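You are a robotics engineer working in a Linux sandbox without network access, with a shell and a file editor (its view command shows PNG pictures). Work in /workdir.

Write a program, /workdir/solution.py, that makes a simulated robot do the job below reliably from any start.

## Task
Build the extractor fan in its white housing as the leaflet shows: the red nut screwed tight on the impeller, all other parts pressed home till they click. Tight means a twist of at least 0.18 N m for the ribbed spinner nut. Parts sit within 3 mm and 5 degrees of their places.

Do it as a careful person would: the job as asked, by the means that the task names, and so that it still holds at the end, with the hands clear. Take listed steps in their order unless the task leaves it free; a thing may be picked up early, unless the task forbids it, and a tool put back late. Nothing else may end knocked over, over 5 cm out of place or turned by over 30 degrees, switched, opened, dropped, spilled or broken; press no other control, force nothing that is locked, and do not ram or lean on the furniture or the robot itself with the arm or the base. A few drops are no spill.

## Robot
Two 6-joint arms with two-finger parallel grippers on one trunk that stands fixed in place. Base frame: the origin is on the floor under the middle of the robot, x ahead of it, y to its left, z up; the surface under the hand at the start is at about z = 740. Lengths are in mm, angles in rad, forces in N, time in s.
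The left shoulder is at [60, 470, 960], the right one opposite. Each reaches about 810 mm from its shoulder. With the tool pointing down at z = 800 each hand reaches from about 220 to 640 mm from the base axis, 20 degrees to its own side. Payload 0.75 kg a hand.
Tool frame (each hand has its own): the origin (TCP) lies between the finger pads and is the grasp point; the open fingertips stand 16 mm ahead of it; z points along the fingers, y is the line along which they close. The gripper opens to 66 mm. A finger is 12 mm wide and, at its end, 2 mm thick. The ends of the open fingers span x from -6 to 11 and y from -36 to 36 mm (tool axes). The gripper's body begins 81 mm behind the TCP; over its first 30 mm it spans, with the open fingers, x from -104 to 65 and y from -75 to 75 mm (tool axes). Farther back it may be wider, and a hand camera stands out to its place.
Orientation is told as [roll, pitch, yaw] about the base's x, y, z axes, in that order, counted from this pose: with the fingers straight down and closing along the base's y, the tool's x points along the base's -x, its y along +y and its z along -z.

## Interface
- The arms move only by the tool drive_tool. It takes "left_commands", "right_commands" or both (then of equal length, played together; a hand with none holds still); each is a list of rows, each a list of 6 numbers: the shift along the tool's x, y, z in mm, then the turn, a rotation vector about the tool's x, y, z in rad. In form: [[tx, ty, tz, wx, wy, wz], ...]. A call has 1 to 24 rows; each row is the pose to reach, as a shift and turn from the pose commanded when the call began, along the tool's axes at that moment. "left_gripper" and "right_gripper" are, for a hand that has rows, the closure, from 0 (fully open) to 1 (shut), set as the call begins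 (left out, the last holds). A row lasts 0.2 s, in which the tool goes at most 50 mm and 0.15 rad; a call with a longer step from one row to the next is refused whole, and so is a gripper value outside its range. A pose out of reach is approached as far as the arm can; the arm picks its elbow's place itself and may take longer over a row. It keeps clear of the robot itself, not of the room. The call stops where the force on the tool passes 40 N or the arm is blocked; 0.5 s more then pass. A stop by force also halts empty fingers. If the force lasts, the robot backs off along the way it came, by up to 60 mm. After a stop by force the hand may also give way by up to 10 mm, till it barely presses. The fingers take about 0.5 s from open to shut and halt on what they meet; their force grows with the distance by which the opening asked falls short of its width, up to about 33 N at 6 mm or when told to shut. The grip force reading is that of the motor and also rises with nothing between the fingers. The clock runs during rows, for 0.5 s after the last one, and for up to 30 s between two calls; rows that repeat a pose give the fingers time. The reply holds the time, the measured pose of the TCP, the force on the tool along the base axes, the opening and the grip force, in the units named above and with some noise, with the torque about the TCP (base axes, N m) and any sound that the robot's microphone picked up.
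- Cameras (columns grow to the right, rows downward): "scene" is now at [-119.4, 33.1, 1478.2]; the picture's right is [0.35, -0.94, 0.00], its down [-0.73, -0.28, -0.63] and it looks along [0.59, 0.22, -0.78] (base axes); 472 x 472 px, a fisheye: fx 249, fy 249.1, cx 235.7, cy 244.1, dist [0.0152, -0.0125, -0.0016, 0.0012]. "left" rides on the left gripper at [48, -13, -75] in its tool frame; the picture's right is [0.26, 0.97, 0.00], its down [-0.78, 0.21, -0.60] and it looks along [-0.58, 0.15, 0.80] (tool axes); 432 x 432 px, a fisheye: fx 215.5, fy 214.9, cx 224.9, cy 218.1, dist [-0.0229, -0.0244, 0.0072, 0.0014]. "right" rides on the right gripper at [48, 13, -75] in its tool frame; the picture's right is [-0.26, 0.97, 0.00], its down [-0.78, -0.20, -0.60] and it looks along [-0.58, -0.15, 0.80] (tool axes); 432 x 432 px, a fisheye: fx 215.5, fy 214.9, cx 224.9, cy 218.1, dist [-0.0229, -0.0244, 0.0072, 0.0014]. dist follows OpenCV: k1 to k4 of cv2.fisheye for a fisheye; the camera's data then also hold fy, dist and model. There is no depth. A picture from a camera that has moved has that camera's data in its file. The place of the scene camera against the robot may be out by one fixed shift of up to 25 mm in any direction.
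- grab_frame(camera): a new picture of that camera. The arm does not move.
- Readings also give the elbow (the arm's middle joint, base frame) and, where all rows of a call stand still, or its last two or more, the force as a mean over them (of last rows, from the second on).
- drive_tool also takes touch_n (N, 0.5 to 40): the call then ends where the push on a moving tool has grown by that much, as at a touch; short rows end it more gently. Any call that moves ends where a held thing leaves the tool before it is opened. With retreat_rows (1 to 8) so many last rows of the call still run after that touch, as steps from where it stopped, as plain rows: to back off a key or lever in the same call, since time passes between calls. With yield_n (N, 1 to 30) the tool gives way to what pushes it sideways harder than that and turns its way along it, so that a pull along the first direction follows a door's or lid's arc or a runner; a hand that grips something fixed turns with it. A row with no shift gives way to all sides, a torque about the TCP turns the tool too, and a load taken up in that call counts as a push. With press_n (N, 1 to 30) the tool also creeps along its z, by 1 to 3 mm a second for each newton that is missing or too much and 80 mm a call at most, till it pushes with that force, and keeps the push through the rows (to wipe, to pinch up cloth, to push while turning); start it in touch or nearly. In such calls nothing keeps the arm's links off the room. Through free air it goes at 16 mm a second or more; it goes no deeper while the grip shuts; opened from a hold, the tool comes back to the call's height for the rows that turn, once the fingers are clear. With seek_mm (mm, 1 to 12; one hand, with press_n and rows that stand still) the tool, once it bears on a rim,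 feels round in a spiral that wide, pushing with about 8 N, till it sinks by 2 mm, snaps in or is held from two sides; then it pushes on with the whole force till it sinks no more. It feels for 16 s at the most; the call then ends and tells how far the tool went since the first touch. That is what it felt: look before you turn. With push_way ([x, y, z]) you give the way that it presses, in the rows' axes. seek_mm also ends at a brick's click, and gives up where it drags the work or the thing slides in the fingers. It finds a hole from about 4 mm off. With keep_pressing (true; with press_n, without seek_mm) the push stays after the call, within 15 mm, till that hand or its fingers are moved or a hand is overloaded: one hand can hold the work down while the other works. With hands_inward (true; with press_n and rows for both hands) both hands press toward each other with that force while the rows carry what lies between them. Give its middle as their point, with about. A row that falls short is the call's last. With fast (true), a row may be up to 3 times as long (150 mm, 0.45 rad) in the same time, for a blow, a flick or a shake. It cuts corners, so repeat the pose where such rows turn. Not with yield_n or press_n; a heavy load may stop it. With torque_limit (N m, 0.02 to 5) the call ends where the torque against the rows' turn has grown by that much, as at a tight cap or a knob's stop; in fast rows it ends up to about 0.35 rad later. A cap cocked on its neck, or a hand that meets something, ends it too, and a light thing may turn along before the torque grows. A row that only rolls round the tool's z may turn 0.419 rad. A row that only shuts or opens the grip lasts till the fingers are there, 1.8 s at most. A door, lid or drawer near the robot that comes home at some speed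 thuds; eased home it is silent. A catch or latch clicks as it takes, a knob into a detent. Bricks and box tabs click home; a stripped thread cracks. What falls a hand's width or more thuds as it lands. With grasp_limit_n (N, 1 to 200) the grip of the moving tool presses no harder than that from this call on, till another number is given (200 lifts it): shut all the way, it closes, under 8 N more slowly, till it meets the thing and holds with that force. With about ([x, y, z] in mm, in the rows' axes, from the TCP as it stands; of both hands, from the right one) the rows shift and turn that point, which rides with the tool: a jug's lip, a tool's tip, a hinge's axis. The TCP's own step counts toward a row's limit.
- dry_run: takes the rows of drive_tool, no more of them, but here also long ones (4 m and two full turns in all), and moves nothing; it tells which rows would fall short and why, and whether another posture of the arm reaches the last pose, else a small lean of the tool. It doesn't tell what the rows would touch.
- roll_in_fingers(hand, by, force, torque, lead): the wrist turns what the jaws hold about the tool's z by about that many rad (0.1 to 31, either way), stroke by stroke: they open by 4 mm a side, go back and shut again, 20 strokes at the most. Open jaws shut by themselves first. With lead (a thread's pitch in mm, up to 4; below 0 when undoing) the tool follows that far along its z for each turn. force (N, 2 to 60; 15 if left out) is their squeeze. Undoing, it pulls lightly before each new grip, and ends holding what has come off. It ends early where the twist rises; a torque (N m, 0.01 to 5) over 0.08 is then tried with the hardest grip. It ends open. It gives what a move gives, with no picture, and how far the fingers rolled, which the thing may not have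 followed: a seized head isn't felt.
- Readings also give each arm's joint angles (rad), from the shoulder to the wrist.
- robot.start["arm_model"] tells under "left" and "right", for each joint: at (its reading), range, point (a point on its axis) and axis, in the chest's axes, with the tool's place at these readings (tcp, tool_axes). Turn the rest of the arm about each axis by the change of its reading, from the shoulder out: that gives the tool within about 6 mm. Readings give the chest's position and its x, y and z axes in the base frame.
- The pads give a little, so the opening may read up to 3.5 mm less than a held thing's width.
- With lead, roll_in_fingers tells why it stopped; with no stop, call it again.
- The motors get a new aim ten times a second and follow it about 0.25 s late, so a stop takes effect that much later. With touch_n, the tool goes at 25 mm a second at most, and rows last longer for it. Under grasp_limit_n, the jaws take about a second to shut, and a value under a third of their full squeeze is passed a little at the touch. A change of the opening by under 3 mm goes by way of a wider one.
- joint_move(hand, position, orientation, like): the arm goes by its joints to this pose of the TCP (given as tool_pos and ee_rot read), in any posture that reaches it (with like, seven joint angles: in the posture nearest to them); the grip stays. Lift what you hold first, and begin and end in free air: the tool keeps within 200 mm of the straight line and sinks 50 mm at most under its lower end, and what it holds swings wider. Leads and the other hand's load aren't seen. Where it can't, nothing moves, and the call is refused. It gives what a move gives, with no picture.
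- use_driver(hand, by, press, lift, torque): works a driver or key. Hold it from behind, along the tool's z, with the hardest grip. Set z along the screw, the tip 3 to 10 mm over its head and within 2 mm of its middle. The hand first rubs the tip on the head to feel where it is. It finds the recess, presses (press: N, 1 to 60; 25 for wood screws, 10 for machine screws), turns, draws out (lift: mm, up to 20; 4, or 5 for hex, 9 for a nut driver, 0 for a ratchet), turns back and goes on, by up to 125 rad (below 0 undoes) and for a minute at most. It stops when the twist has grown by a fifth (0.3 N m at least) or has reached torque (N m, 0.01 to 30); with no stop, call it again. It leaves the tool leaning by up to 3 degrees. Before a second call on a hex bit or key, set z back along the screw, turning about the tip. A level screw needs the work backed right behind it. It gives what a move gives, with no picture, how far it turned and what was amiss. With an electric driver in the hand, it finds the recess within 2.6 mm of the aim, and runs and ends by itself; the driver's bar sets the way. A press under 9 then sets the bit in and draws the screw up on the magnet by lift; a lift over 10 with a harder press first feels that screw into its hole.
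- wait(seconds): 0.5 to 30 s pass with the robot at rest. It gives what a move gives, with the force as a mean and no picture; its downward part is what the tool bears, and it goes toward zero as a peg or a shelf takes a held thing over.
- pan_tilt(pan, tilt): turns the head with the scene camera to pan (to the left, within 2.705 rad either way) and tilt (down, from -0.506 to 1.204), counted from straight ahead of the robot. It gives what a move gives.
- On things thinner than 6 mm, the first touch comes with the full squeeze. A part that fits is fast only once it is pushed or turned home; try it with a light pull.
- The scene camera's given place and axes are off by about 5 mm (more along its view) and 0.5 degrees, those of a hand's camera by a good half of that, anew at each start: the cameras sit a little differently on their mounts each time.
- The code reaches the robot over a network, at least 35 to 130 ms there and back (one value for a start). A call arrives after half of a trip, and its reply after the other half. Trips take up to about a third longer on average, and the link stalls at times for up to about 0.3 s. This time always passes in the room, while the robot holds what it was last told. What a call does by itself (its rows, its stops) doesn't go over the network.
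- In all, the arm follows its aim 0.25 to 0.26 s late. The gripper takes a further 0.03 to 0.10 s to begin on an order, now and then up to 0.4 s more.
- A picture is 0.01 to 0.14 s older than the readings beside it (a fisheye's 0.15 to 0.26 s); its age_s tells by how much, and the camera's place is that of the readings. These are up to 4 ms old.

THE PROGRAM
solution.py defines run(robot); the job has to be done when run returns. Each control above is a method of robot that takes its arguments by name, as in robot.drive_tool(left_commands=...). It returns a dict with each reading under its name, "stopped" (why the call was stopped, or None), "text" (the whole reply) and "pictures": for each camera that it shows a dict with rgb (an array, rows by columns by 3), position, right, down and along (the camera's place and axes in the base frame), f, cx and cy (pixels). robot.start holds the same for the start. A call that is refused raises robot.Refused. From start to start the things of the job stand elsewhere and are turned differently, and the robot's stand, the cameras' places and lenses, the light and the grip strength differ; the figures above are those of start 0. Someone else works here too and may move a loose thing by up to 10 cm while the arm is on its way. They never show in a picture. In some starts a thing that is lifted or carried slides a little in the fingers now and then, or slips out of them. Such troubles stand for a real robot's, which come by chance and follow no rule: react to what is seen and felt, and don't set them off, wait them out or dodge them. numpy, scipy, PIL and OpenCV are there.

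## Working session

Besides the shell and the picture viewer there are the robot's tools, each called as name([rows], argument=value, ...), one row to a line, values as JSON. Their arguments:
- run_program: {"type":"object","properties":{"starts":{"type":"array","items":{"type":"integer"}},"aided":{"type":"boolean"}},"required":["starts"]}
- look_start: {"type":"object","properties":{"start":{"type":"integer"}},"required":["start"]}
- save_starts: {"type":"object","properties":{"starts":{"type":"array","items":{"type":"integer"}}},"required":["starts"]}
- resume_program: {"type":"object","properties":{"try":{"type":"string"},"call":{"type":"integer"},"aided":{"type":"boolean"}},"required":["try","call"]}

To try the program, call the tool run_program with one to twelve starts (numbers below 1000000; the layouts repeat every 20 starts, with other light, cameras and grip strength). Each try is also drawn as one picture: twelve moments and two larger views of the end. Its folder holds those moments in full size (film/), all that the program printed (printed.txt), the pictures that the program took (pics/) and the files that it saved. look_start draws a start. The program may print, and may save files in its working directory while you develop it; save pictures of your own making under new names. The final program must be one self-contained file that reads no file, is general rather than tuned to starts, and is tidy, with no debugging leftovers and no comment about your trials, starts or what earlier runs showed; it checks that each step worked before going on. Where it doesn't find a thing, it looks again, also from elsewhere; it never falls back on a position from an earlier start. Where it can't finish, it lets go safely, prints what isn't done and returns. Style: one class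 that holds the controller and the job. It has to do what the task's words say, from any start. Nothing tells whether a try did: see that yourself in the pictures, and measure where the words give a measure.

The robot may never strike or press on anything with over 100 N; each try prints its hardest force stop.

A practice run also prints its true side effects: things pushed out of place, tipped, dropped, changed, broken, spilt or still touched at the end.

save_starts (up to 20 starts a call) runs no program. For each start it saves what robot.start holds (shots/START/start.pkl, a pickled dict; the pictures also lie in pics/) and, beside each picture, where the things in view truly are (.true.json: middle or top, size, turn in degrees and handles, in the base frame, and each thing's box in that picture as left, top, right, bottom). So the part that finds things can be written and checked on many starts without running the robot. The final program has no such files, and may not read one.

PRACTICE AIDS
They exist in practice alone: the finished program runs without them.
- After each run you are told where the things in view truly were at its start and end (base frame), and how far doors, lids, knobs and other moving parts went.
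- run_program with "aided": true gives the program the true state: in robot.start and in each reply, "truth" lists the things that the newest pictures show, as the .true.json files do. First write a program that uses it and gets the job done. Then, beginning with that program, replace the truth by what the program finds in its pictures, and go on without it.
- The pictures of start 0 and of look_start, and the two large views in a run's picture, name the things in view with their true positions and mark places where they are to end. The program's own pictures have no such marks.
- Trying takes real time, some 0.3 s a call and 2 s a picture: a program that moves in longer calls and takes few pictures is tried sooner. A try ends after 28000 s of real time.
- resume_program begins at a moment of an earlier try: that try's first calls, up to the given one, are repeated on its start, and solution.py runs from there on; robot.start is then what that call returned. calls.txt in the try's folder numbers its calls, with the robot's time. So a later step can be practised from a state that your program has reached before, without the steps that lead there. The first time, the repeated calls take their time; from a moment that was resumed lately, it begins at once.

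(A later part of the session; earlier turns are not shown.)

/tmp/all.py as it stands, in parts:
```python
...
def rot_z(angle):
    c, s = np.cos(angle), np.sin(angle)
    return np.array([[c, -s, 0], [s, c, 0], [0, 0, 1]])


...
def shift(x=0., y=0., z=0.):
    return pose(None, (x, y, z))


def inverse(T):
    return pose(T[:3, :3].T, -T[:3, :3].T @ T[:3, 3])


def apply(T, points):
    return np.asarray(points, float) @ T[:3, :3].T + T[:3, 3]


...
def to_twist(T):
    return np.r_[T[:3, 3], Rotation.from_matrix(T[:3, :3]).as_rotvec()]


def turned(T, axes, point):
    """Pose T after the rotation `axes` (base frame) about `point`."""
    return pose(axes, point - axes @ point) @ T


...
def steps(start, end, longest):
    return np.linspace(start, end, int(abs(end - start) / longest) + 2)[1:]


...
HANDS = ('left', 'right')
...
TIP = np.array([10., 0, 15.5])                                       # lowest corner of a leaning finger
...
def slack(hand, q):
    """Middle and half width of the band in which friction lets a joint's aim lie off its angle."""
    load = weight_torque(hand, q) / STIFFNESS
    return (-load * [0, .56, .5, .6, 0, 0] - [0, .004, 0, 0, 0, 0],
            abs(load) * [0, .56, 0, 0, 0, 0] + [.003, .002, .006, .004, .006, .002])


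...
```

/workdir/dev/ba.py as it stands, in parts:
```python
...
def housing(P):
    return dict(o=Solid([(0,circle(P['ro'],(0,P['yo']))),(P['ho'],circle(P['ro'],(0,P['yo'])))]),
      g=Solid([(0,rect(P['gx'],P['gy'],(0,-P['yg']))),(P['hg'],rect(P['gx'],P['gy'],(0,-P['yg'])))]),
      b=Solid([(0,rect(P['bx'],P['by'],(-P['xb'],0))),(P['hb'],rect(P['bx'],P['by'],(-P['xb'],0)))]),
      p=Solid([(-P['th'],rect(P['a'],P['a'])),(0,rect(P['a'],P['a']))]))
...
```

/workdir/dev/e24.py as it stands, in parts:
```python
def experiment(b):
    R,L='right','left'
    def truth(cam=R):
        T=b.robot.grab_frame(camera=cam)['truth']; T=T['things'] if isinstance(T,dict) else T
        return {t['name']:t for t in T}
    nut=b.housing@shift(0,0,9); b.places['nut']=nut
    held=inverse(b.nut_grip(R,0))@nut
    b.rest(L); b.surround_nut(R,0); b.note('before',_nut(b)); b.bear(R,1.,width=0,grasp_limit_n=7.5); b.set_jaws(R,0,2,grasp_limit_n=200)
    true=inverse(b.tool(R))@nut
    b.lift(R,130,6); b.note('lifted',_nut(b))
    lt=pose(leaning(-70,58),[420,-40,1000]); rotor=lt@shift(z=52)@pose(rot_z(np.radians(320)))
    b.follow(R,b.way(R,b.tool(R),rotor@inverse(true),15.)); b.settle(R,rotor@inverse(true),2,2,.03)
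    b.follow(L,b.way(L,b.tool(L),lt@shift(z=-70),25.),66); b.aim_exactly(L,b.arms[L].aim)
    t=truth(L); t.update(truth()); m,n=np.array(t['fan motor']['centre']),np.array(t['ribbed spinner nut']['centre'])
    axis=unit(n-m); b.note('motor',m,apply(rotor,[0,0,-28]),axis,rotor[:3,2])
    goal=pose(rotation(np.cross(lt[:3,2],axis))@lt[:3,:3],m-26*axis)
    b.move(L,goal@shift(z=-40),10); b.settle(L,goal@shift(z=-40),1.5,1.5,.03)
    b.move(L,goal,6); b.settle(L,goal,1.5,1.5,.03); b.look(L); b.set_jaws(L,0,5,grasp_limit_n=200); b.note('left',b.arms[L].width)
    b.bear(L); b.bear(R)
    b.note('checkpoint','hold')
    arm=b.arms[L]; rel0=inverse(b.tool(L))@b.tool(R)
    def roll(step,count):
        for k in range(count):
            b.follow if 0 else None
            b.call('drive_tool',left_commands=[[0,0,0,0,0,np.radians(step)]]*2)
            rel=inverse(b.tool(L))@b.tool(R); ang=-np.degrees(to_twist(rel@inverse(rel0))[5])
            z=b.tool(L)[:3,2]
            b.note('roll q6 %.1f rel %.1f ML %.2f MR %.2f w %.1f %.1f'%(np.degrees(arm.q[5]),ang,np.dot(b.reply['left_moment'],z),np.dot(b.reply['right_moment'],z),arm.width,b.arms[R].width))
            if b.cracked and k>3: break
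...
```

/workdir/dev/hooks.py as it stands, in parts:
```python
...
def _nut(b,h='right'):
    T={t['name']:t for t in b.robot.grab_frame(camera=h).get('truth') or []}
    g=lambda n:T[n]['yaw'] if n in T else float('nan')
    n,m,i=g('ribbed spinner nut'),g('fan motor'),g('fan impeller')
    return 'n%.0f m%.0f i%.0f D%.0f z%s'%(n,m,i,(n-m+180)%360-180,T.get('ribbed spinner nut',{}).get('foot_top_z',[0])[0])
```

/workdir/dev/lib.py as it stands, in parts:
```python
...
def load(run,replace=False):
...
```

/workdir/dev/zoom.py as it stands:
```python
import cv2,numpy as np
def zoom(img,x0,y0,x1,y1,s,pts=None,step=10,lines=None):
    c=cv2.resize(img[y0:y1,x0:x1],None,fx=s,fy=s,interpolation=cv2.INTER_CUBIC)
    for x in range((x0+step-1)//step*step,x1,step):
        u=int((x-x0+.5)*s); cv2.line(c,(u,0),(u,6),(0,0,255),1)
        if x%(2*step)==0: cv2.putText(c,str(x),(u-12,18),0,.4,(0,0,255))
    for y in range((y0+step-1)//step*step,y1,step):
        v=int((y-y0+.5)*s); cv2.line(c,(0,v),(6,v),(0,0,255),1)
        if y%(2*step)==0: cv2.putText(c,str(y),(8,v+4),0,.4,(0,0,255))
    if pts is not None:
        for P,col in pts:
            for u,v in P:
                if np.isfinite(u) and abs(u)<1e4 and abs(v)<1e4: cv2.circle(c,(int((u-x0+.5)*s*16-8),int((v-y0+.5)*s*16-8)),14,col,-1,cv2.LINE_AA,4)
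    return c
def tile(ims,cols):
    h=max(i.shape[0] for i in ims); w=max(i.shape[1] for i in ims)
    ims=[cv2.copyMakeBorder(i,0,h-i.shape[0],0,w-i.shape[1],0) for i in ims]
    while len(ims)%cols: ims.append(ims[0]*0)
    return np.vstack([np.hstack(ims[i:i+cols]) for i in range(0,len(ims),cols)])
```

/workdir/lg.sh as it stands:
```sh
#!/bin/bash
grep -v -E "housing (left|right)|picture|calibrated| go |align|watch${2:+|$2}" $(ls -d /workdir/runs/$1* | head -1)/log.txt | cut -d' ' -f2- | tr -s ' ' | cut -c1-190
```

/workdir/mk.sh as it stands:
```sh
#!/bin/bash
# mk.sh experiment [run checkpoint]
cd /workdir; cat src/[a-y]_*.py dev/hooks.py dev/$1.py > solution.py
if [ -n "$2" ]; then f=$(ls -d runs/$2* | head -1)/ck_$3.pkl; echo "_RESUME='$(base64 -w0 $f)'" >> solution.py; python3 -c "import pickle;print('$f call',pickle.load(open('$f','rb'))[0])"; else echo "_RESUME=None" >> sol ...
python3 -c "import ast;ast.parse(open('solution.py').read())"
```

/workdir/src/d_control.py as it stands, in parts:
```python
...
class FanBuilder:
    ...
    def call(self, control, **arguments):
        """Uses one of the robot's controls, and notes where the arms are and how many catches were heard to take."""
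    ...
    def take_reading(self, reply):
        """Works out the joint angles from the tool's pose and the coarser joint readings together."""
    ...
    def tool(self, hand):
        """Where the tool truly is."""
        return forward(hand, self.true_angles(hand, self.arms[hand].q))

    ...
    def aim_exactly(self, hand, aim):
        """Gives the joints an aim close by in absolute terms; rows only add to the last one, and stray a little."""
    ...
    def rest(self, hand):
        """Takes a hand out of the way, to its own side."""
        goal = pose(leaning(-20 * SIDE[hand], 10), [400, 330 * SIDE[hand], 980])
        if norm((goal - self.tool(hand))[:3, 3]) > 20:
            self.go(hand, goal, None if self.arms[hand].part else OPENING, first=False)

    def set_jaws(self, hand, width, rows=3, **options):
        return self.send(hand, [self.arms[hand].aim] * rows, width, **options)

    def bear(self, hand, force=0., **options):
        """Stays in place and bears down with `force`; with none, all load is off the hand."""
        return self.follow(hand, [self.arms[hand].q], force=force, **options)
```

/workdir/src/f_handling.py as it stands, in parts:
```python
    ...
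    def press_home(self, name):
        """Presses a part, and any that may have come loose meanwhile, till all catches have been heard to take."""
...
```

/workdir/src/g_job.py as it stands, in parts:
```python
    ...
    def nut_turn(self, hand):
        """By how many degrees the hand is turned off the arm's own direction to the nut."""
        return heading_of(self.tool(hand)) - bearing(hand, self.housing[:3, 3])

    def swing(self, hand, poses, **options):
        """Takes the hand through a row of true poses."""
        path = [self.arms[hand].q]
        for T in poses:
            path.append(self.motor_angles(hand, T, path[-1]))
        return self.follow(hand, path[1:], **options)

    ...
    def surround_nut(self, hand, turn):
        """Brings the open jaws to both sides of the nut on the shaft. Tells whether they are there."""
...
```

```bash
cd /workdir && cat > dev/e25.py <<'EOF'
def _tw(b):
    r=b.reply
    return 'M%s F%s'%(np.array(r['right_moment']), np.array(r['right_force']).round())
def tq(b,h,t0,t1,step,force,limit=None,up=0,grip=200):
    arm=b.arms[h]; b.press_home('nut'); b.places['nut']=b.housing@shift(0,0,9.+up)
    for k in range(3):
        b.surround_nut(h,t0); b.bear(h,1.,width=0,grasp_limit_n=7.5)
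        if abs(apply(b.tool(h),TIP)[2]-b.places['nut'][2,3]-2)<3: break
        b.set_jaws(h,35,1)
    b.set_jaws(h,0,2,grasp_limit_n=grip); b.bear(h,force); w=arm.width; n0=_nut(b); m0=_tw(b)
    start,axis=b.tool(h),b.housing[:3,3]
    b.swing(h,[turned(start,rot_z(np.radians(a)),axis) for a in steps(0,t1-t0,step)],force=force,**(dict(torque_limit=limit) if limit else {}))
    o='t%d..%.0f w%.1f>%.1f z%.1f>%.1f %s %s > %s c%d'%(t0,b.nut_turn(h),w,arm.width,apply(start,TIP)[2]-814,apply(b.tool(h),TIP)[2]-814,b.stop[:17],m0,_tw(b),b.catches)
    b.bear(h,1.); b.set_jaws(h,35,1); b.aim_exactly(h,arm.aim)
    b.note('tq F%d'%force,o,b.catches,n0[:-7],'>',_nut(b)[:-7])
def experiment(b):
    h='right'; b.catches=1
    for x in HANDS: b.arms[x].aim=b.arms[x].q+slack(x,b.arms[x].q)[0]
    b.aim_exactly(h,b.arms[h].aim); b.note(_nut(b))
    for f in (4,4,8,8,12,12,16,16): tq(b,h,15,-15,3.5,f,up=1.5)
EOF
./mk.sh e25 050_start32 nut
```

```text
runs/050_start32/ck_nut.pkl call 516
```

resume_program(try="050_start32", call=516, aided=true)

```text
start 32: the program ran to its end; ended at 902 s after 98 calls; force stops 1, the hardest at 40 N; side effects: none; picture: runs/058_start32/film.png
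truly, at the start (base frame, mm): fan impeller middle [603.0, 180.0, 753.0], turned -101.0 degrees; fan motor middle [386.0, 78.0, 776.0], turned -100.0 degrees; ribbed spinner nut middle [395.0, -245.0, 748.0], turned -118.0 degrees; capacitor middle [436.0, -382.0, 752.0], turned -112.0 degrees; timer module middle [724.0, -338.0, 752.0], turned -97.0 degrees; switch module middle [684.0, -419.0, 752.0], turned -94.0 degrees; fan cover middle [550.0, -216.0, 761.0], turned -85.0 degrees; grille slat middle [482.0, 368.0, 760.0], turned -111.0 degrees; grille slat middle [508.0, 358.0, 760.0], turned -111.0 degrees; grille slat middle [534.0, 348.0, 760.0], turned -111.0 degrees; grille slat middle [560.0, 338.0, 760.0], turned -111.0 degrees; grille slat middle [586.0, 327.0, 760.0], turned -111.0 degrees; slat stand middle [534.0, 348.0, 748.0], turned -111.0 degrees
truly, at the end (base frame, mm): fan impeller middle [581.0, 0.0, 801.0], turned 152.0 degrees; fan motor middle [580.0, 0.0, 786.0], turned 140.0 degrees; ribbed spinner nut middle [580.0, 0.0, 822.0], turned 113.0 degrees; capacitor middle [436.0, -382.0, 752.0], turned -112.0 degrees; timer module middle [724.0, -338.0, 752.0], turned -97.0 degrees; fan cover middle [550.0, -216.0, 761.0], turned -85.0 degrees; grille slat middle [482.0, 368.0, 760.0], turned -111.0 degrees; grille slat middle [508.0, 358.0, 760.0], turned -111.0 degrees; grille slat middle [534.0, 348.0, 760.0], turned -111.0 degrees; grille slat middle [560.0, 338.0, 760.0], turned -111.0 degrees; grille slat middle [586.0, 327.0, 760.0], turned -111.0 degrees; leaflet middle [847.0, 26.0, 873.0], turned -78.0 degrees; slat stand middle [534.0, 348.0, 748.0], turned -111.0 degrees
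```

```bash
cd /workdir && ./lg.sh 058 "truth|settled|lower"
```

```text
c518 n-138 m-117 i-104 D-21 z814.0
c531 tq F4 t15..-15 w23.0>21.8 z6.3>7.7 M[ 0.24 -0.27 -0.11] F[-0. -0. 1.] > M[ 0.33 -0.14 0.27] F[-4. -9. 7.] c1 1 n-138 m-117 i-104 D-21 > n-152 m-130 i-118 D-22
c541 tq F4 t15..-16 w23.0>23.0 z2.9>2.8 M[ 0.23 -0.52 -0.34] F[5. 5. 1.] > M[0.24 0.13 0.33] F[-6. -7. 8.] c1 1 n-152 m-130 i-117 D-22 > n-172 m-151 i-138 D-21
c551 tq F8 t15..-15 w23.8>24.5 z2.1>1.7 M[-0.05 0.12 0.26] F[23. 15. 3.] > M[ 0.27 -0.1 0.21] F[-3. -4. 11.] c1 1 n-172 m-151 i-138 D-21 > n161 m-175 i-163 D-24
c561 tq F8 t15..-15 w23.2>23.2 z4.5>3.6 M[-0.03 -0.06 0.1 ] F[22. 15. 2.] > M[ 0.27 -0.07 0.32] F[ -9. -10. 13.] c1 1 n162 m-175 i-162 D-23 > n145 m167 i180 D-22
c571 tq F12 t15..-15 w24.2>22.8 z3.2>0.6 M[-0.02 -0.13 0.17] F[26. 19. 4.] > M[0.26 0.2 0.13] F[-7. -5. 17.] c1 1 n145 m167 i180 D-22 > n139 m166 i178 D-27
 c577 !! heard: pop
c581 tq F12 t15..-15 w23.5>23.5 z2.8>3.0 M[ 0.31 -0.52 -0.14] F[12. 11. 5.] > M[ 0.33 -0.02 0.3 ] F[-6. -6. 15.] c0 0 n139 m166 i178 D-27 > n110 m137 i149 D-27
 c591 !! heard: snap
c604 tq F16 t15..-15 w23.5>24.0 z4.4>-0.2 M[ 0.25 -0.63 -0.32] F[23. 18. 6.] > M[ 0.19 -0.08 0.29] F[-2. -0. 18.] c1 1 n114 m141 i153 D-27 > n108 m139 i151 D-31
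 c610 !! stopped in row 3 (right hand): the force on the tool passed its limit at 40 N (the readings are from after the stop); the commanded pose is now the measured one
c614 tq F16 t15..11 w24.2>23.8 z0.6>0.6 stopped in row 3 M[ 0.17 -0.5 -0.25] F[21. 16. 8.] > M[ 0.01 -0.07 -0.28] F[-15. -9. 1.] c1 1 n108 m139 i151 D-31 > n113 m140 i152 D-27
```

```bash
cd /workdir && sed -E 's/^[0-9.]+ //' runs/050_start35/log.txt | awk '/c403 stroke/,/c446 stroke/' | grep -v -E "picture|lower" | tr -s ' ' | cut -c1-170; for r in 045 046 047 051; do echo $r; ./lg.sh $r "truth|settled|lower" | cut -c1-175 | head -20; done
```

```text
c403 stroke True False 23.00 [3.8 0.9 1.69] 1 n-103 m-54 i-153 D-49 z814.0
c405 settled right 0 [ 0.51 -0.79 -0.42 -0.09 0.05 0.05]
 truth impeller 581 0 801 y-166 t0; motor 580 0 786 y-66 t0; nut 580 0 822 y-131 t0
c410 stroke True False 24.20 [4.15 1.07 2.62] 1 n-131 m-66 i-166 D-65 z814.0
c412 settled right 0 [ 0.49 -0.1 -0.11 -0.09 -0.21 0.02]
 c416 !! heard: pop | stopped in row 5 (right hand): the torque grew by the amount asked; the commanded pose is now the measured one
 truth impeller 581 0 801 y-170 t0; motor 579 0 786 y-70 t0; nut 579 0 822 y-135 t0
c417 stroke True True 23.40 [0.73 2.93 2.33] 0 n-135 m-70 i-170 D-65 z814.0
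c420 go right 19.38 0.00 T[582.9 -7.2 868.8 -48.1 126.8 20.4]
c427 settled right 3 [-0.02 0.21 -0.24 0.29 0.05 -0.33]
 c430 !! heard: snap
c432 go right 16.44 0.00 T[585.7 -5.2 861.1 -80. 111.1 35.6]
c434 settled right 0 [-0.55 0.97 1.2 0.14 -0.01 -0.08]
 truth impeller 581 -1 801 y175 t0; motor 580 0 786 y-79 t0; nut 580 0 822 y175 t0
c439 stroke True False 23.40 [ 2.48 0.44 -0.45] 1 n175 m-79 i175 D-106 z814.0
c441 settled right 0 [-0.66 0.68 0.79 0.1 -0.08 0.4 ]
 c445 !! heard: pop
 truth impeller 580 -2 801 y143 t1; motor 580 -1 786 y-112 t1; nut 579 -1 822 y141 t1
c446 stroke True False 24.30 [4.25 0.79 1.6 ] 0 n141 m-112 i143 D-107 z814.0
045
c226 stroke mode0 f0 t38 dz0.8 w24.9 | t-38 w24.9 z-0.0 | tw-0.07 Mz0.24 F[-13. -17. 4.] ff8.4 1 n-174 m-102 i-85 D-72 z821.0
c231 stroke mode1 f0 t38 dz-0.1 w24.1 | t-38 w23.2 z0.8 | tw0.05 Mz0.19 F[-12. -17. 4.] ff6.7 1 n118 m-102 i-84 D-140 z821.0
c236 stroke mode0 f0 t38 dz-1.0 w24.6 | t-38 w24.6 z0.4 | tw0.03 Mz0.18 F[-14. -18. 5.] ff8.9 1 n41 m-102 i-91 D143 z821.0
c241 stroke mode1 f0 t38 dz-0.1 w25.2 | t-38 w23.5 z-0.2 | tw-0.03 Mz0.22 F[-12. -17. 4.] ff5.1 1 n-19 m-102 i-92 D83 z821.0
c246 stroke mode0 f0 t38 dz-0.0 w24.4 | t-38 w23.8 z0.4 | tw0.01 Mz0.24 F[-14. -18. 4.] ff7.1 1 n-99 m-102 i-90 D3 z820.0
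c251 stroke mode1 f0 t38 dz0.6 w25.2 | t-38 w23.2 z0.9 | tw0.14 Mz0.21 F[-10. -16. 4.] ff9.1 1 n-154 m-102 i-89 D-52 z820.0
c256 stroke mode0 f0 t38 dz0.7 w24.4 | t-38 w23.5 z1.0 | tw0.08 Mz0.23 F[-10. -15. 3.] ff5.7 1 n120 m-102 i-92 D-138 z820.0
c261 stroke mode1 f0 t38 dz-1.2 w25.2 | t-38 w25.2 z-0.6 | tw0.09 Mz0.18 F[-12. -16. 4.] ff5.0 1 n44 m-102 i-93 D146 z820.0
c266 stroke mode0 f0 t38 dz0.4 w24.9 | t-38 w23.5 z-1.0 | tw0.03 Mz0.19 F[-11. -15. 3.] ff6.1 1 n-17 m-102 i-91 D85 z819.0
c271 stroke mode1 f0 t38 dz-0.9 w24.9 | t-38 w25.2 z0.4 | tw-0.01 Mz0.20 F[-15. -18. 5.] ff5.7 1 n-86 m-102 i-90 D16 z819.0
c276 stroke mode0 f0 t38 dz-0.8 w23.8 | t-38 w23.2 z-0.0 | tw0.00 Mz0.21 F[-13. -16. 5.] ff7.0 1 n-154 m-102 i-93 D-52 z819.0
c281 stroke mode1 f0 t38 dz0.1 w24.9 | t-38 w23.8 z2.6 | tw0.05 Mz0.17 F[-14. -20. 5.] ff6.7 1 n124 m-102 i-92 D-134 z819.0
c286 stroke mode0 f0 t38 dz-0.3 w24.9 | t-38 w24.6 z1.1 | tw0.03 Mz0.21 F[-12. -17. 4.] ff5.6 1 n59 m-102 i-91 D161 z818.0
 c289 !! heard: pop
c291 stroke mode1 f0 t38 dz-0.1 w23.5 | t-38 w23.2 z2.0 | tw0.07 Mz0.19 F[-13. -18. 5.] ff8.9 0 n-17 m-106 i-95 D89 z818.0
 c297 !! heard: snap
c316 stroke mode0 f0 t38 dz-3.2 w24.6 | t-38 w24.4 z-2.1 | tw-0.04 Mz0.21 F[-13. -19. 4.] ff5.5 1 n-101 m-106 i-100 D5 z818.0
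c321 stroke mode1 f0 t38 dz-0.1 w25.2 | t-38 w24.9 z0.9 | tw0.07 Mz0.20 F[-10. -17. 5.] ff9.0 1 n-175 m-106 i-92 D-69 z818.0
c326 stroke mode0 f0 t38 dz0.9 w23.8 | t-38 w23.5 z1.4 | tw-0.05 Mz0.21 F[-13. -16. 5.] ff6.3 1 n117 m-106 i-90 D-137 z817.0
c331 stroke mode1 f0 t38 dz-0.4 w24.9 | t-38 w25.2 z1.1 | tw0.04 Mz0.19 F[-12. -18. 5.] ff5.3 1 n43 m-106 i-90 D149 z817.0
046
c419 wind 0 33 34.80 tw-0.01 Mz0.19 F[20. 13. -6.] ff0.0 1 
c420 wind 0 28 34.80 tw0.05 Mz0.19 F[20. 12. -6.] ff0.0 1 
c421 wind 0 23 34.80 tw0.05 Mz0.18 F[18. 12. -6.] ff0.1 1 
c422 wind 0 18 34.80 tw0.07 Mz0.11 F[18. 11. -6.] ff0.0 1 
c423 wind 0 13 34.80 tw0.06 Mz0.10 F[16. 11. -6.] ff0.0 1 
c424 wind 0 8 34.80 tw0.02 Mz0.01 F[11. 8. -6.] ff0.0 1 
c425 wind 0 3 34.80 tw0.00 Mz0.04 F[17. 12. -6.] ff0.1 1 
c426 wind 0 -2 34.80 tw0.03 Mz0.03 F[-3. -4. -4.] ff0.2 1 
c427 wind 0 -7 34.80 tw0.06 Mz-0.04 F[2. 2. 3.] ff0.0 1 
c428 wind 0 -12 34.80 tw0.06 Mz0.11 F[-12. -14. 3.] ff0.0 1 
c429 wind 0 -17 34.80 tw0.10 Mz0.11 F[-11. -14. 3.] ff0.1 1 
c430 wind 0 -22 34.80 tw-0.00 Mz0.09 F[ -9. -12. 3.] ff0.0 1 
c431 wind 0 -27 34.80 tw0.06 Mz0.15 F[-13. -16. 3.] ff0.0 1 
c432 wind 0 -32 34.80 tw0.00 Mz0.18 F[-12. -17. 4.] ff0.1 1 
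c433 wind 0 -37 34.80 tw0.03 Mz0.16 F[-14. -19. 3.] ff0.2 1 
c439 wind 200 33 22.60 tw-0.09 Mz0.24 F[27. 19. -6.] ff31.7 1 n-38 m-106 i-61 D68 z814.0
c441 wind 200 28 22.60 tw0.04 Mz0.02 F[20. 16. -6.] ff31.8 1 n-43 m-106 i-61 D63 z814.0
c443 wind 200 23 22.60 tw-0.12 Mz0.22 F[23. 16. -5.] ff31.8 1 n-47 m-106 i-61 D59 z814.0
c445 wind 200 18 22.60 tw-0.14 Mz0.19 F[22. 15. -5.] ff31.6 1 n-52 m-106 i-61 D54 z814.0
c447 wind 200 13 22.60 tw0.06 Mz0.15 F[21. 15. -6.] ff31.6 1 n-57 m-106 i-61 D49 z814.0
047
 c423 !! heard: pop
c426 tq F4.0 lim0.1 pNone t30..13 w22.9>22.9 z2.8>2.8 tw0.05 Mz0.15 F[20. 13. -3.] ff31.8 0 n-54 m-106 i-61 D52 z814.0
 c435 !! heard: snap
c447 tq F4.0 lim0.1 pNone t10..-8 w22.9>22.9 z0.6>0.9 tw0.24 Mz0.08 F[-4. -7. 5.] ff32.0 1 n-76 m-106 i-60 D30 z814.0
c456 tq F4.0 lim0.1 pNone t-10..-29 w22.9>22.9 z3.2>3.0 tw0.14 Mz0.24 F[ -9. -13. 6.] ff32.2 1 n-96 m-106 i-61 D10 z814.0
 c461 !! stopped in row 8 (right hand): the torque grew by the amount asked; the commanded pose is now the measured one
 c462 !! heard: pop
c465 tq F4.0 lim0.1 pNone t30..9 w23.5>22.9 z3.6>4.0 stopped in row 8 (right hand): tw-0.07 Mz-0.15 F[-5. -2. -2.] ff28.6 0 n-107 m-106 i-61 D-1 z814.0
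 c474 !! heard: snap
c487 tq F4.0 lim0.15 pNone t30..-30 w24.4>23.2 z4.8>4.7 tw-0.13 Mz0.31 F[-10. -14. 7.] ff29.0 1 n-140 m-120 i-77 D-20 z814.0
 c492 !! stopped in row 5 (right hand): the torque grew by the amount asked; the commanded pose is now the measured one
c496 tq F4.0 lim0.2 pNone t30..18 w23.5>22.9 z2.7>3.1 stopped in row 5 (right hand): tw-0.03 Mz-0.22 F[-6. -3. -2.] ff28.8 1 n-142 m-122 i-79 D-20 z814.0
 c501 !! stopped in row 6 (right hand): the torque grew by the amount asked; the commanded pose is now the measured one
 c502 !! heard: pop
c505 tq F4.0 lim0.2 pNone t30..17 w23.2>22.9 z4.6>4.7 stopped in row 6 (right hand): tw0.01 Mz-0.24 F[-8. -3. -3.] ff30.8 0 n-143 m-123 i-80 D-20 z814.0
 c513 !! heard: snap
 c521 !! stopped in row 8 (right hand): the torque grew by the amount asked; the commanded pose is now the measured one
 c522 !! heard: pop
c525 tq F4.0 lim0.25 pNone t30..11 w23.5>22.6 z1.6>1.8 stopped in row 8 (right hand): tw-0.02 Mz-0.19 F[-4. -3. -3.] ff29.5 0 n-148 m-128 i-85 D-20 z814.0
 c533 !! heard: snap
051
c350 n-135 m-70 i-170 D-65 z814.0
 c361 !! stopped in row 3 (right hand): the torque grew by the amount asked; the commanded pose is now the measured one
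 c362 !! heard: pop
c364 tq lim0.1 t30..25 w23.2>23.0 z4.5>4.5 stopped in row 3 M[ 0.11 -0.12 -0.03] F[6. 5. 1.] > M[-0.01 -0.25 -0.23] F[-9. -5. 0.] c1 0 D-65 > n-136 m-70 i-171 D-66
 c372 !! heard: snap
 c382 !! heard: pop | stopped in row 3 (right hand): the torque grew by the amount asked; the commanded pose is now the measured one
c385 tq lim0.1 t15..15 w23.7>23.4 z4.9>6.3 stopped in row 3 M[ 0.16 -0.04 0.09] F[4. 3. 3.] > M[ 0.02 -0.18 -0.11] F[-14. -8. 1.] c0 0 D-66 > n-137 m-72 i-173 D-65
 c392 !! heard: snap
c404 tq lim0.15 t0..-15 w24.6>23.7 z4.2>3.8 M[-0.05 0.2 -0.04] F[17. 14. 2.] > M[ 0.21 -0.1 0.08] F[-12. -11. 7.] c1 1 D-65 > n-138 m-72 i-173 D-66
 c410 !! stopped in row 6 (right hand): the torque grew by the amount asked; the commanded pose is now the measured one
c413 tq lim0.15 t-15..-25 w23.4>23.0 z4.2>3.8 stopped in row 6 M[-0.13 -0.01 -0.18] F[10. 11. -1.] > M[-0.16 0.22 -0.25] F[ 6. 10. 4.] c1 1 D-65 > n-141 m-76 i-177 D-65
c422 tq lim0.2 t-8..-34 w24.3>23.4 z3.7>2.9 M[ 0.15 -0.2 0.06] F[5. 5. 0.] > M[ 0.19 -0.12 0.26] F[-11. -13. 6.] c1 1 D-65 > n-147 m-81 i178 D-66
c431 tq lim0.2 t-8..-34 w24.6>23.2 z3.4>2.9 M[ 0.07 0.08 -0.05] F[11. 12. 2.] > M[0.14 0.01 0.21] F[-12. -15. 6.] c1 1 D-66 > n-153 m-87 i172 D-66
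c440 tq lim0.25 t-8..-34 w24.3>24.2 z5.0>4.3 M[-0.13 0. -0.1 ] F[13. 16. -0.] > M[ 0.16 -0.04 0.2 ] F[-10. -13. 6.] c1 1 D-66 > n-162 m-95 i163 D-67
c449 tq lim0.3 t-8..-34 w23.4>24.2 z3.7>3.5 M[ 0.32 -0.13 0.16] F[3. 1. 0.] > M[ 0.1 -0.16 0.26] F[-0. -6. 4.] c1 1 D-66 > n-178 m-110 i147 D-68
c458 tq lim0.25 t15..-12 w24.2>23.8 z5.0>3.9 M[0.11 0.15 0.1 ] F[11. 7. 1.] > M[ 0.17 -0.04 0.12] F[-10. -11. 8.] c1 1 D-68 > n179 m-113 i144 D-68
c467 tq lim0.3 t15..-11 w23.7>23.7 z3.3>4.0 M[0.11 0.03 0.04] F[6. 4. 1.] > M[ 0.12 -0.1 0.2 ] F[-5. -8. 6.] c1 1 D-69 > n152 m-137 i120 D-71
 c473 !! heard: pop
c476 tq lim0.3 t30..4 w23.8>23.8 z3.7>4.5 M[ 0.16 -0.21 -0.07] F[-4. -3. 3.] > M[-0.05 0.17 0.12] F[14. 11. -1.] c0 0 D-71 > n125 m-161 i97 D-74
 c483 !! heard: snap
```

```bash
cd /workdir && cat > dev/t61.py <<'EOF'
exec(open('/workdir/dev/lib.py').read())
P,d=load(sys.argv[1]); b=d['b']; R=d['replies']; n0=int(sys.argv[4]) if len(sys.argv)>4 else 0
for i in range(int(sys.argv[2]),int(sys.argv[3])+1):
    k,kw,r=R[i-1-n0]
    if k=='grab_frame': continue
    b.take_reading(r); T=b.tool('right')
    print(i,k[:5],len(kw.get('right_commands',[])),{a:v for a,v in kw.items() if 'comm' not in a and a not in('like','position','orientation')},'tip',apply(T,TIP)-b.housing[:3,3],'turn %.0f'%b.nut_turn('right'),r['right_grip_width'],r['right_finger_force'],r['right_force'],r['right_moment'])
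EOF
python3 dev/t61.py 050_start35 404 447 | cut -c1-200
```

```text
404 drive 1 {'right_gripper': 0.4696969696969697} tip [ 2.52 -1.04  0.91] turn -30 35.0 0.0 [-9.4, -12.1, 2.6] [0.07, -0.09, 0.15]
405 drive 11 {} tip [ 0.74  4.55 11.44] turn 30 35.0 0.0 [-16.2, -10.3, 2.2] [0.0, -0.16, -0.12]
406 drive 2 {'grasp_limit_n': 7.5, 'right_gripper': 1.0} tip [ 1.25  3.99 11.63] turn 30 25.3 3.6 [2.6, 2.7, 0.6] [0.08, -0.16, -0.11]
407 drive 2 {'grasp_limit_n': 200, 'right_gripper': 1.0} tip [ 1.27  3.87 11.63] turn 30 24.3 20.4 [2.4, 2.3, -0.5] [0.07, -0.08, -0.06]
408 drive 2 {} tip [ 1.42  3.91 11.54] turn 30 24.3 20.7 [-1.3, 1.0, 3.1] [0.14, -0.25, -0.14]
409 drive 19 {'torque_limit': 0.27} tip [ 4.12  1.01 11.64] turn -29 24.2 19.9 [-4.6, -8.8, 4.4] [0.19, -0.14, 0.38]
411 drive 1 {'right_gripper': 0.4696969696969697} tip [ 1.65 -1.96  2.1 ] turn -30 35.0 0.1 [-6.8, -8.0, 2.1] [0.07, -0.09, 0.14]
412 drive 11 {} tip [ 0.73  3.86 11.13] turn 30 35.0 0.0 [-17.1, -10.8, 2.4] [-0.02, -0.21, -0.13]
413 drive 2 {'grasp_limit_n': 7.5, 'right_gripper': 1.0} tip [ 1.05  3.59 11.32] turn 30 23.4 5.6 [11.2, 7.2, 1.0] [-0.11, 0.16, 0.16]
414 drive 2 {'grasp_limit_n': 200, 'right_gripper': 1.0} tip [ 1.1   3.69 11.32] turn 30 22.9 20.6 [2.9, 0.9, 0.4] [0.02, -0.17, -0.14]
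415 drive 2 {} tip [ 0.99  3.62 11.3 ] turn 30 22.9 20.6 [3.0, 2.5, 2.1] [0.17, -0.26, -0.13]
416 drive 19 {'torque_limit': 0.27} tip [ 0.72  2.93 11.34] turn 18 23.4 21.1 [-6.4, -3.6, -0.9] [0.01, -0.24, -0.09]
418 drive 2 {} tip [ 0.74  3.05 11.54] turn 19 23.4 20.8 [0.2, 0.7, -0.2] [-0.04, -0.11, -0.01]
419 drive 1 {'right_gripper': 0.4696969696969697} tip [ 0.96  3.13 11.81] turn 19 35.4 0.2 [-1.6, -0.7, 0.2] [-0.01, -0.14, -0.06]
420 joint 0 {'hand': 'right'} tip [ 0.74  2.91 11.51] turn 19 35.4 0.1 [2.6, 2.1, -1.4] [0.11, -0.14, -0.13]
421 drive 2 {} tip [ 1.84  3.78 43.96] turn 19 35.4 0.1 [1.1, 1.2, -4.7] [0.1, -0.16, -0.11]
422 drive 9 {'right_gripper': 0.3939393939393939} tip [-0.74  0.45 42.77] turn 0 40.3 0.0 [15.7, 12.8, -2.4] [-0.12, 0.21, -0.02]
423 drive 5 {} tip [-1.31 -0.17  7.63] turn 0 40.3 0.0 [3.0, 3.3, 4.2] [-0.12, 0.17, -0.05]
424 drive 2 {} tip [ 0.59 -0.14  5.95] turn -0 40.3 0.0 [-9.0, -6.9, 3.1] [-0.23, 0.17, 0.01]
425 drive 2 {} tip [-0.21 -0.66  1.65] turn -0 40.3 0.0 [3.2, 3.2, 3.4] [-0.13, 0.23, -0.01]
426 drive 2 {} tip [-0.33 -1.08  1.06] turn -0 40.3 0.1 [-5.3, -3.9, -2.5] [0.09, -0.16, 0.02]
427 drive 2 {} tip [ 0.01 -0.22  3.74] turn 0 40.3 0.1 [-1.3, -1.8, -5.2] [0.12, -0.16, -0.02]
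428 drive 2 {'grasp_limit_n': 2, 'right_gripper': 1.0} tip [-0.69 -0.6   3.31] turn 1 25.8 4.6 [1.9, 2.6, -1.9] [-0.18, 0.07, 0.04]
429 drive 2 {} tip [ 1.26 -0.03  3.99] turn -0 25.8 2.7 [-11.5, -10.5, 4.4] [-0.13, 0.2, -0.02]
430 drive 2 {} tip [-0.65 -0.7   0.16] turn 0 25.9 2.8 [3.6, 4.3, 5.5] [-0.1, 0.04, 0.04]
431 drive 2 {'right_gripper': 0.3939393939393939} tip [-1.43 -1.01 -1.1 ] turn 0 40.0 0.0 [-6.7, -6.4, -0.4] [-0.03, 0.03, 0.0]
432 drive 4 {} tip [-1.41 -1.09 44.6 ] turn 1 40.0 0.2 [-1.5, -1.2, -5.2] [0.14, -0.16, 0.01]
433 drive 11 {'right_gripper': 0.3939393939393939} tip [ 1.75  2.9  34.86] turn 30 40.0 0.0 [-17.6, -11.0, 2.0] [0.0, -0.17, -0.14]
434 drive 4 {} tip [1.79 2.76 9.83] turn 30 40.0 0.0 [-1.7, -1.8, 2.8] [-0.08, 0.14, 0.15]
435 drive 2 {'grasp_limit_n': 7.5, 'right_gripper': 1.0} tip [-0.01  2.51  7.56] turn 30 28.5 0.1 [-9.7, -6.4, -0.4] [-0.04, -0.09, -0.08]
436 drive 2 {'grasp_limit_n': 200, 'right_gripper': 1.0} tip [0.52 2.23 7.96] turn 30 23.4 21.3 [-8.7, -4.8, 0.4] [0.11, -0.12, -0.18]
437 drive 2 {} tip [0.81 2.11 7.97] turn 30 23.4 21.4 [11.2, 6.5, 2.1] [-0.15, 0.22, 0.18]
438 drive 19 {'torque_limit': 0.27} tip [2.44 0.43 8.56] turn -29 23.4 21.4 [-4.9, -7.8, 4.7] [0.03, -0.05, 0.32]
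440 drive 1 {'right_gripper': 0.4696969696969697} tip [ 0.25 -2.15 -0.03] turn -30 35.4 0.1 [-7.4, -10.1, 2.6] [0.13, -0.1, 0.13]
441 drive 11 {} tip [ 1.94  3.1  10.21] turn 30 35.4 0.1 [-16.6, -11.5, 3.5] [0.0, -0.17, -0.11]
442 drive 2 {'grasp_limit_n': 7.5, 'right_gripper': 1.0} tip [ 1.44  3.67 10.42] turn 30 24.8 2.4 [10.4, 7.0, 0.4] [-0.12, 0.09, 0.14]
443 drive 2 {'grasp_limit_n': 200, 'right_gripper': 1.0} tip [ 1.48  3.8  10.12] turn 30 23.5 20.7 [5.5, 4.6, 0.1] [0.01, -0.22, -0.13]
444 drive 2 {} tip [1.64 3.97 9.93] turn 30 23.5 20.6 [16.5, 11.4, 2.4] [-0.09, 0.13, 0.13]
445 drive 19 {'torque_limit': 0.27} tip [ 4.23  0.81 10.6 ] turn -30 24.3 21.2 [-8.7, -11.3, 7.5] [0.12, -0.12, 0.19]
447 drive 1 {'right_gripper': 0.4696969696969697} tip [ 2.94 -0.86  3.94] turn -30 35.2 0.1 [-0.1, 0.1, 2.8] [0.06, -0.05, 0.1]
```

```bash
cd /workdir && ./lg.sh 047 "truth|settled|lower" | cut -c1-175 | tail -n +21; ls dev/*.py | tr '\n' ' '; grep -l "pNone\|p%s" dev/*.py
```

```text
 c546 !! heard: pop | stopped in row 8 (right hand): the torque grew by the amount asked; the commanded pose is now the measured one
c550 tq F4.0 lim0.25 pNone t30..11 w24.1>22.9 z0.8>0.6 stopped in row 8 (right hand): tw-0.05 Mz-0.10 F[-10. -6. 0.] ff26.8 0 n-149 m-129 i-86 D-20 z814.0
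 c557 !! heard: snap
 c571 !! heard: pop
 c572 !! heard: snap | stopped in row 15 (right hand): the torque grew by the amount asked; the commanded pose is now the measured one
c576 tq F9.0 lim0.25 pNone t30..-21 w24.4>23.2 z4.3>1.9 stopped in row 15 (right hand) tw0.09 Mz-0.22 F[7. 9. 2.] ff26.9 1 n-179 m-159 i-116 D-20 z814.0
 c581 !! heard: pop | stopped in row 4 (right hand): the torque grew by the amount asked; the commanded pose is now the measured one
c585 tq F9.0 lim0.3 pNone t30..21 w22.9>22.9 z2.8>4.2 stopped in row 4 (right hand): tw-0.08 Mz-0.11 F[-12. -9. -0.] ff32.4 0 n180 m-159 i-117 D-21 z815.0
 c592 !! heard: snap
 c600 !! heard: pop | stopped in row 4 (right hand): the torque grew by the amount asked; the commanded pose is now the measured one
c604 tq F14.0 lim0.3 pNone t30..18 w22.9>23.2 z1.0>1.1 stopped in row 4 (right hand): tw-0.13 Mz-0.10 F[-12. -9. 1.] ff32.8 0 n177 m-160 i-118 D-23 z814.0
 c612 !! heard: snap
 c626 !! heard: pop | stopped in row 2 (right hand): the force on the tool passed its limit at 40 N (the readings are from after the stop); the commanded pose is now the measu
c630 tq F14.0 lim0.35 pNone t30..30 w23.2>22.9 z2.0>4.7 stopped in row 2 (right hand): tw-0.17 Mz-0.10 F[-17. -11. 0.] ff29.9 0 n-180 m-157 i-115 D-23 z815.0
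 c637 !! heard: snap
c656 tq F2.0 lim0.4 p8 t30..-30 w22.9>20.3 z2.0>-0.8 tw-0.17 Mz0.24 F[ 2. -5. 10.] ff29.6 1 n172 m-165 i-123 D-23 z814.0
 c672 !! stopped in row 2 (right hand): the force on the tool passed its limit at 44 N (the readings are from after the stop); the commanded pose is now the measured one
c675 tq F2.0 lim0.4 p14 t30..-30 w24.1>20.3 z0.8>-10.1 tw-0.24 Mz0.31 F[ -5. -12. 19.] ff26.7 1 n164 m-173 i-136 D-23 z814.0
dev/ba.py dev/ba2.py dev/bench.py dev/cal.py dev/e1.py dev/e10.py dev/e11.py dev/e12.py dev/e13.py dev/e14.py dev/e15.py dev/e16.py dev/e17.py dev/e18.py dev/e19.py dev/e2.py dev/e20.py dev/e21.py dev/e22.py dev/e23.py dev/e24.py dev/e25.py dev/e3.py dev/e4.py dev/e5.py dev/e6.py dev/e7.py dev/e8.py dev/e9.py dev/ed.py dev/geo.py dev/hooks.py dev/kin.py dev/lib.py dev/lib0.py dev/names.py dev/rd.py dev/replay.py dev/sheet.py dev/t1.py dev/t10.py dev/t11.py dev/t12.py dev/t13.py dev/t14.py dev/t15.py dev/t16.py dev/t17.py dev/t18.py dev/t19.py dev/t2.py dev/t20.py dev/t21.py dev/t22.py dev/t23.py dev/t24.py dev/t25.py dev/t26.py dev/t27.py dev/t28.py dev/t29.py dev/t3.py dev/t30.py dev/t31.py dev/t32.py dev/t33.py dev/t34.py dev/t35.py dev/t36.py dev/t37.py dev/t38.py dev/t39.py dev/t4.py dev/t40.py dev/t41.py dev/t42.py dev/t43.py dev/t44.py dev/t45.py dev/t46.py dev/t47.py dev/t48.py dev/t49.py dev/t5.py dev/t50.py dev/t51.py dev/t6.py dev/t60.py dev/t61.py dev/t7.py dev/t8.py dev/t9.py dev/tab.py dev/tr.py dev/vh.py dev/vis.py dev/x.py dev/zoom.py dev/e20.py
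```

```bash
cd /workdir && for d in runs/04[0-6]*; do echo "$d $(grep -o -E "D-?[0-9]+ z81[45]" $d/log.txt | cut -d' ' -f1 | tr '\n' ' ')"; done; grep -B6 -A3 "D-59 z814" runs/04[0-6]*/log.txt | grep -v -E "truth|picture" | sed -E 's/^runs\/([0-9]+)[^ ]* /\1 /' | tr -s ' ' | cut -c1-190 | head -30
```

```text
runs/040_start14 D-37 D-84 D-128 D-172 D143 D98 D53 D12 D-6 D-14 D-14 D-24 D-24 D-24 D-25 D-24 D-24 
runs/041_start14 
runs/042_start14 
runs/043_start14 
runs/044_start1 D33 D-13 D-57 D-103 D-103 D-148 D168 D122 D79 D79 D79 D33 D4 D-8 D-9 D-9 D-15 D-20 D-23 D-24 D-23 D-24 D-24 D-25 D-24 D-24 D-25 D-25 D-25 D-25 D-25 D-25 D-25 D-25 D-25 D-25 D-25 D-25 D-26 D-26 D-26 D-26 D-26 D-28 D-42 D-41 D-42 
runs/044_start13 D8 D-38 D-82 D-128 D-172 D144 D97 D55 D43 D44 D34 D27 D27 D27 D26 D25 D26 D26 D26 
runs/044_start3 D17 D-12 D-32 D-62 D-87 D-117 D-145 D-168 D156 
runs/044_start5 D60 D16 D-31 D-31 D-31 D-76 D-76 D-109 D174 D174 D146 D146 D123 D123 D93 D76 D62 D63 D63 D61 D55 D55 D52 D53 D54 D48 
runs/045_start14 D61 D-2 D-82 D-136 D141 D72 D0 D-6 D-9 D-11 D-12 D-11 D-24 D-24 D-24 D-25 D-25 D-29 D-32 
runs/046_start14 D68 D63 D59 D54 D49 D44 D38 D34 D28 D23 D18 D14 D9 D4 D0 D-5 D-5 D-10 D-12 D-13 D-13 D-14 D-13 D-13 D-13 D-13 D-15 D-16 D-17 D-18 D-18 D-18 D-18 D-18 D-18 D-18 D-20 D-21 D-22 D-22 D-22 D-22 D-23 D-24 D-24 D-25 
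```

```bash
cd /workdir && grep -E "stroke|heard|stopped" runs/044_start1/log.txt | tail -12 | sed -E 's/^[0-9.]+ //' | tr -s ' ' | cut -c1-170; echo; grep -E "stroke|heard|stopped" runs/045_start14/log.txt | tail -20 | sed -E 's/^[0-9.]+ //' | tr -s ' ' | cut -c1-170; grep -l "D-59" runs/*/log.txt; grep -E "stroke|heard|stopped" runs/044_start5/log.txt | tail -14 | sed -E 's/^[0-9.]+ //' | tr -s ' ' | cut -c1-170
```

```text
c763 stroke True True 23.20 [2.53 1.06 1.6 ] 1
c772 stroke True True 24.30 [4.85 1.27 2.42] 1
c781 stroke True True 23.80 [1.4 0.86 1.36] 1
c790 stroke True True 23.60 [0.53 0.61 0.3 ] 1
c799 stroke True True 23.40 [ 2.33 0.82 -0.05] 1
c808 stroke True True 23.20 [2.09 0.77 0.76] 1
c817 stroke True True 24.10 [0.55 0.34 1.71] 1
c826 stroke True True 24.50 [0.8 0.59 0.35] 1
c835 stroke True True 24.70 [2.8 0.78 1.14] 1
c844 stroke True True 23.20 [-0.27 0.67 -0.51] 1
c853 stroke True True 23.20 [1.46 0.68 0.7 ] 1
c862 stroke True True 24.10 [-0. 0.66 -0.7 ] 1

c403 stroke mode0 f0 t38 dz0.1 w24.9 | t-15 w24.9 z-0.3 | t-38 w24.1 z-0.9 | tw-0.11 Mz0.03 F[-7. -9. 5.] ff5.7 1 n-114 m-108 i-63 D-6 z814.0
c409 stroke mode1 f0 t38 dz0.1 w23.8 | t-15 w24.1 z0.2 | t-38 w24.4 z-0.4 | tw-0.27 Mz0.36 F[-11. -16. 3.] ff8.9 1 n-141 m-132 i-88 D-9 z814.0
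c415 stroke mode0 f0 t38 dz1.0 w24.9 | t-15 w25.2 z1.7 | t-38 w23.8 z1.3 | tw-0.08 Mz0.27 F[-12. -17. 3.] ff5.3 1 n-151 m-140 i-96 D-11 z814.0
 c420 !! heard: pop
c422 stroke mode0 f15 t38 dz0.0 w24.4 | t-38 w23.8 z3.5 | tw-0.05 Mz0.22 F[-12. -16. 5.] ff15.4 0 n-177 m-165 i-121 D-12 z814.0
 c430 !! heard: snap
c438 stroke mode0 f15 t38 dz-4.0 w23.8 1 n-176 m-165 i-120 D-11 z814.0
c445 stroke mode0 f200 t38 dz-1.1 w23.2 | t-37 w23.8 z-0.4 | tw-0.30 Mz0.32 F[ -6. -11. 6.] ff33.4 1 n133 m157 i-159 D-24 z814.0
 c449 !! heard: pop
c451 stroke mode0 f200 t38 dz0.0 w23.8 | t-38 w24.1 z1.6 | tw-0.07 Mz0.32 F[-11. -15. 6.] ff30.3 0 n92 m116 i160 D-24 z814.0
 c458 !! heard: snap
c466 stroke mode0 f200 t38 dz-4.2 w24.1 1 n92 m116 i159 D-24 z814.0
 c469 !! heard: pop
 c470 !! heard: snap
c472 stroke mode0 f200 t38 dz1.9 w23.5 | t-37 w22.9 z1.6 | tw-0.14 Mz0.31 F[ -9. -14. 6.] ff30.3 1 n73 m98 i141 D-25 z814.0
 c476 !! stopped in row 12 (right hand): the held thing left the tool; the commanded pose is now the measured one
c479 stroke mode0 f200 t38 dz0.7 w23.8 | t-38 w0.0 z13.5 | tw-0.05 Mz-0.03 F[-2. -3. -1.] ff23.5 1 n33 m58 i102 D-25 z814.0
c491 stroke mode0 f200 t38 dz-0.3 w24.4 | t-38 w22.9 z-0.9 | tw-0.13 Mz0.30 F[ -7. -13. 8.] ff32.9 1 n25 m54 i96 D-29 z814.0
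 c495 !! heard: pop | stopped in row 6 (right hand): the force on the tool passed its limit at 40 N (the readings are from after the stop); the commanded pose is now the 
c498 stroke mode0 f200 t38 dz0.1 w23.8 | t17 w23.8 z1.9 | tw-0.08 Mz-0.19 F[-9. -5. -0.] ff32.8 0 n3 m35 i78 D-32 z814.0
runs/025_start0/log.txt
c627 stroke True True 23.70 [4.78 0.87 3.73] 1
c636 stroke True True 23.00 [ 1.36 -0.17 -0.41] 1
 c645 !! stopped in row 7 (right hand): the held thing left the tool; the commanded pose is now the measured one
c645 stroke True False 0.00 [10.08 1.91 12.85] 1
 c655 !! heard: pop | stopped in row 7 (right hand): the force on the tool passed its limit at 40 N (the readings are from after the stop); the commanded pose is now the 
c655 stroke True True 22.50 [ 6.48 -0.04 3.76] 0
 c670 !! heard: snap
 c680 !! heard: pop
c680 stroke True True 23.00 [6.3 0.51 1.16] 0
 c694 !! heard: snap
 c704 !! heard: pop
c704 stroke True True 23.40 [4.74 0.4 2.35] 0
 c716 !! heard: snap
c724 stroke True True 23.00 [ 2.56 0.1 -0.74] 1
```

```bash
cd /workdir && python3 - <<'EOF'
s=open('dev/e24.py').read()
s=s.replace("b.rest(L); b.surround_nut(R,0);","b.rest(L); b.places['nut']=shift(z=2.5)@nut; b.surround_nut(R,0); b.places['nut']=nut;")
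s=s[:s.index("    arm=b.arms[L]; rel0")]+'''    arm=b.arms[L]; rel0=inverse(b.tool(L))@b.tool(R); b.aim_exactly(L,arm.aim); b.note('right',b.arms[R].width)
    def roll(step,count):
        for k in range(count):
            b.aim_exactly(L,arm.aim+[0,0,0,0,0,np.radians(step)]); M=[]
            for _ in range(3): b.call('wait',seconds=.5); M.append([np.dot(b.reply[h+'_moment'],b.tool(L)[:3,2]) for h in HANDS])
            rel=inverse(b.tool(L))@b.tool(R); ang=-np.degrees(to_twist(rel@inverse(rel0))[5]); M=np.mean(M,0)
            t=truth(L); y=lambda n:t[n]['yaw'] if n in t else np.nan
            if 'ribbed spinner nut' not in t: t.update(truth(R))
            b.note('roll %.0f K%.2f L%.2f R%.2f w%.1f n%.0f m%.0f i%.0f'%(ang,10.4*(arm.aim[5]-arm.q[5]),-M[0],M[1],b.arms[R].width,y('ribbed spinner nut'),y('fan motor'),y('fan impeller')))
            if b.cracked and k>3: break
    roll(1,6); roll(-1.5,4); roll(-8,10); roll(6,26)
'''
open('dev/e24.py','w').write(s)
EOF
./mk.sh e24 050_start32 nut
```

```text
runs/050_start32/ck_nut.pkl call 516
```

resume_program(try="050_start32", call=516, aided=true)

```text
start 32: the program ran to its end; ended at 1050 s after 260 calls; force stops 8, the hardest at 58 N; side effects: none; picture: runs/059_start32/film.png
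truly, at the start (base frame, mm): fan impeller middle [603.0, 180.0, 753.0], turned -101.0 degrees; fan motor middle [386.0, 78.0, 776.0], turned -100.0 degrees; ribbed spinner nut middle [395.0, -245.0, 748.0], turned -118.0 degrees; capacitor middle [436.0, -382.0, 752.0], turned -112.0 degrees; timer module middle [724.0, -338.0, 752.0], turned -97.0 degrees; switch module middle [684.0, -419.0, 752.0], turned -94.0 degrees; fan cover middle [550.0, -216.0, 761.0], turned -85.0 degrees; grille slat middle [482.0, 368.0, 760.0], turned -111.0 degrees; grille slat middle [508.0, 358.0, 760.0], turned -111.0 degrees; grille slat middle [534.0, 348.0, 760.0], turned -111.0 degrees; grille slat middle [560.0, 338.0, 760.0], turned -111.0 degrees; grille slat middle [586.0, 327.0, 760.0], turned -111.0 degrees; slat stand middle [534.0, 348.0, 748.0], turned -111.0 degrees
truly, at the end (base frame, mm): fan impeller middle [580.0, 1.0, 802.0], turned -106.0 degrees; fan motor middle [580.0, 0.0, 787.0], turned -119.0 degrees; ribbed spinner nut middle [580.0, 0.0, 823.0], turned -140.0 degrees; capacitor middle [436.0, -382.0, 752.0], turned -112.0 degrees; fan cover middle [550.0, -216.0, 761.0], turned -85.0 degrees; grille slat middle [482.0, 368.0, 760.0], turned -111.0 degrees; grille slat middle [508.0, 358.0, 760.0], turned -111.0 degrees; grille slat middle [534.0, 348.0, 760.0], turned -111.0 degrees; grille slat middle [586.0, 327.0, 760.0], turned -111.0 degrees; slat stand middle [534.0, 348.0, 748.0], turned -111.0 degrees; leaflet middle [847.0, 26.0, 873.0], turned -78.0 degrees
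```

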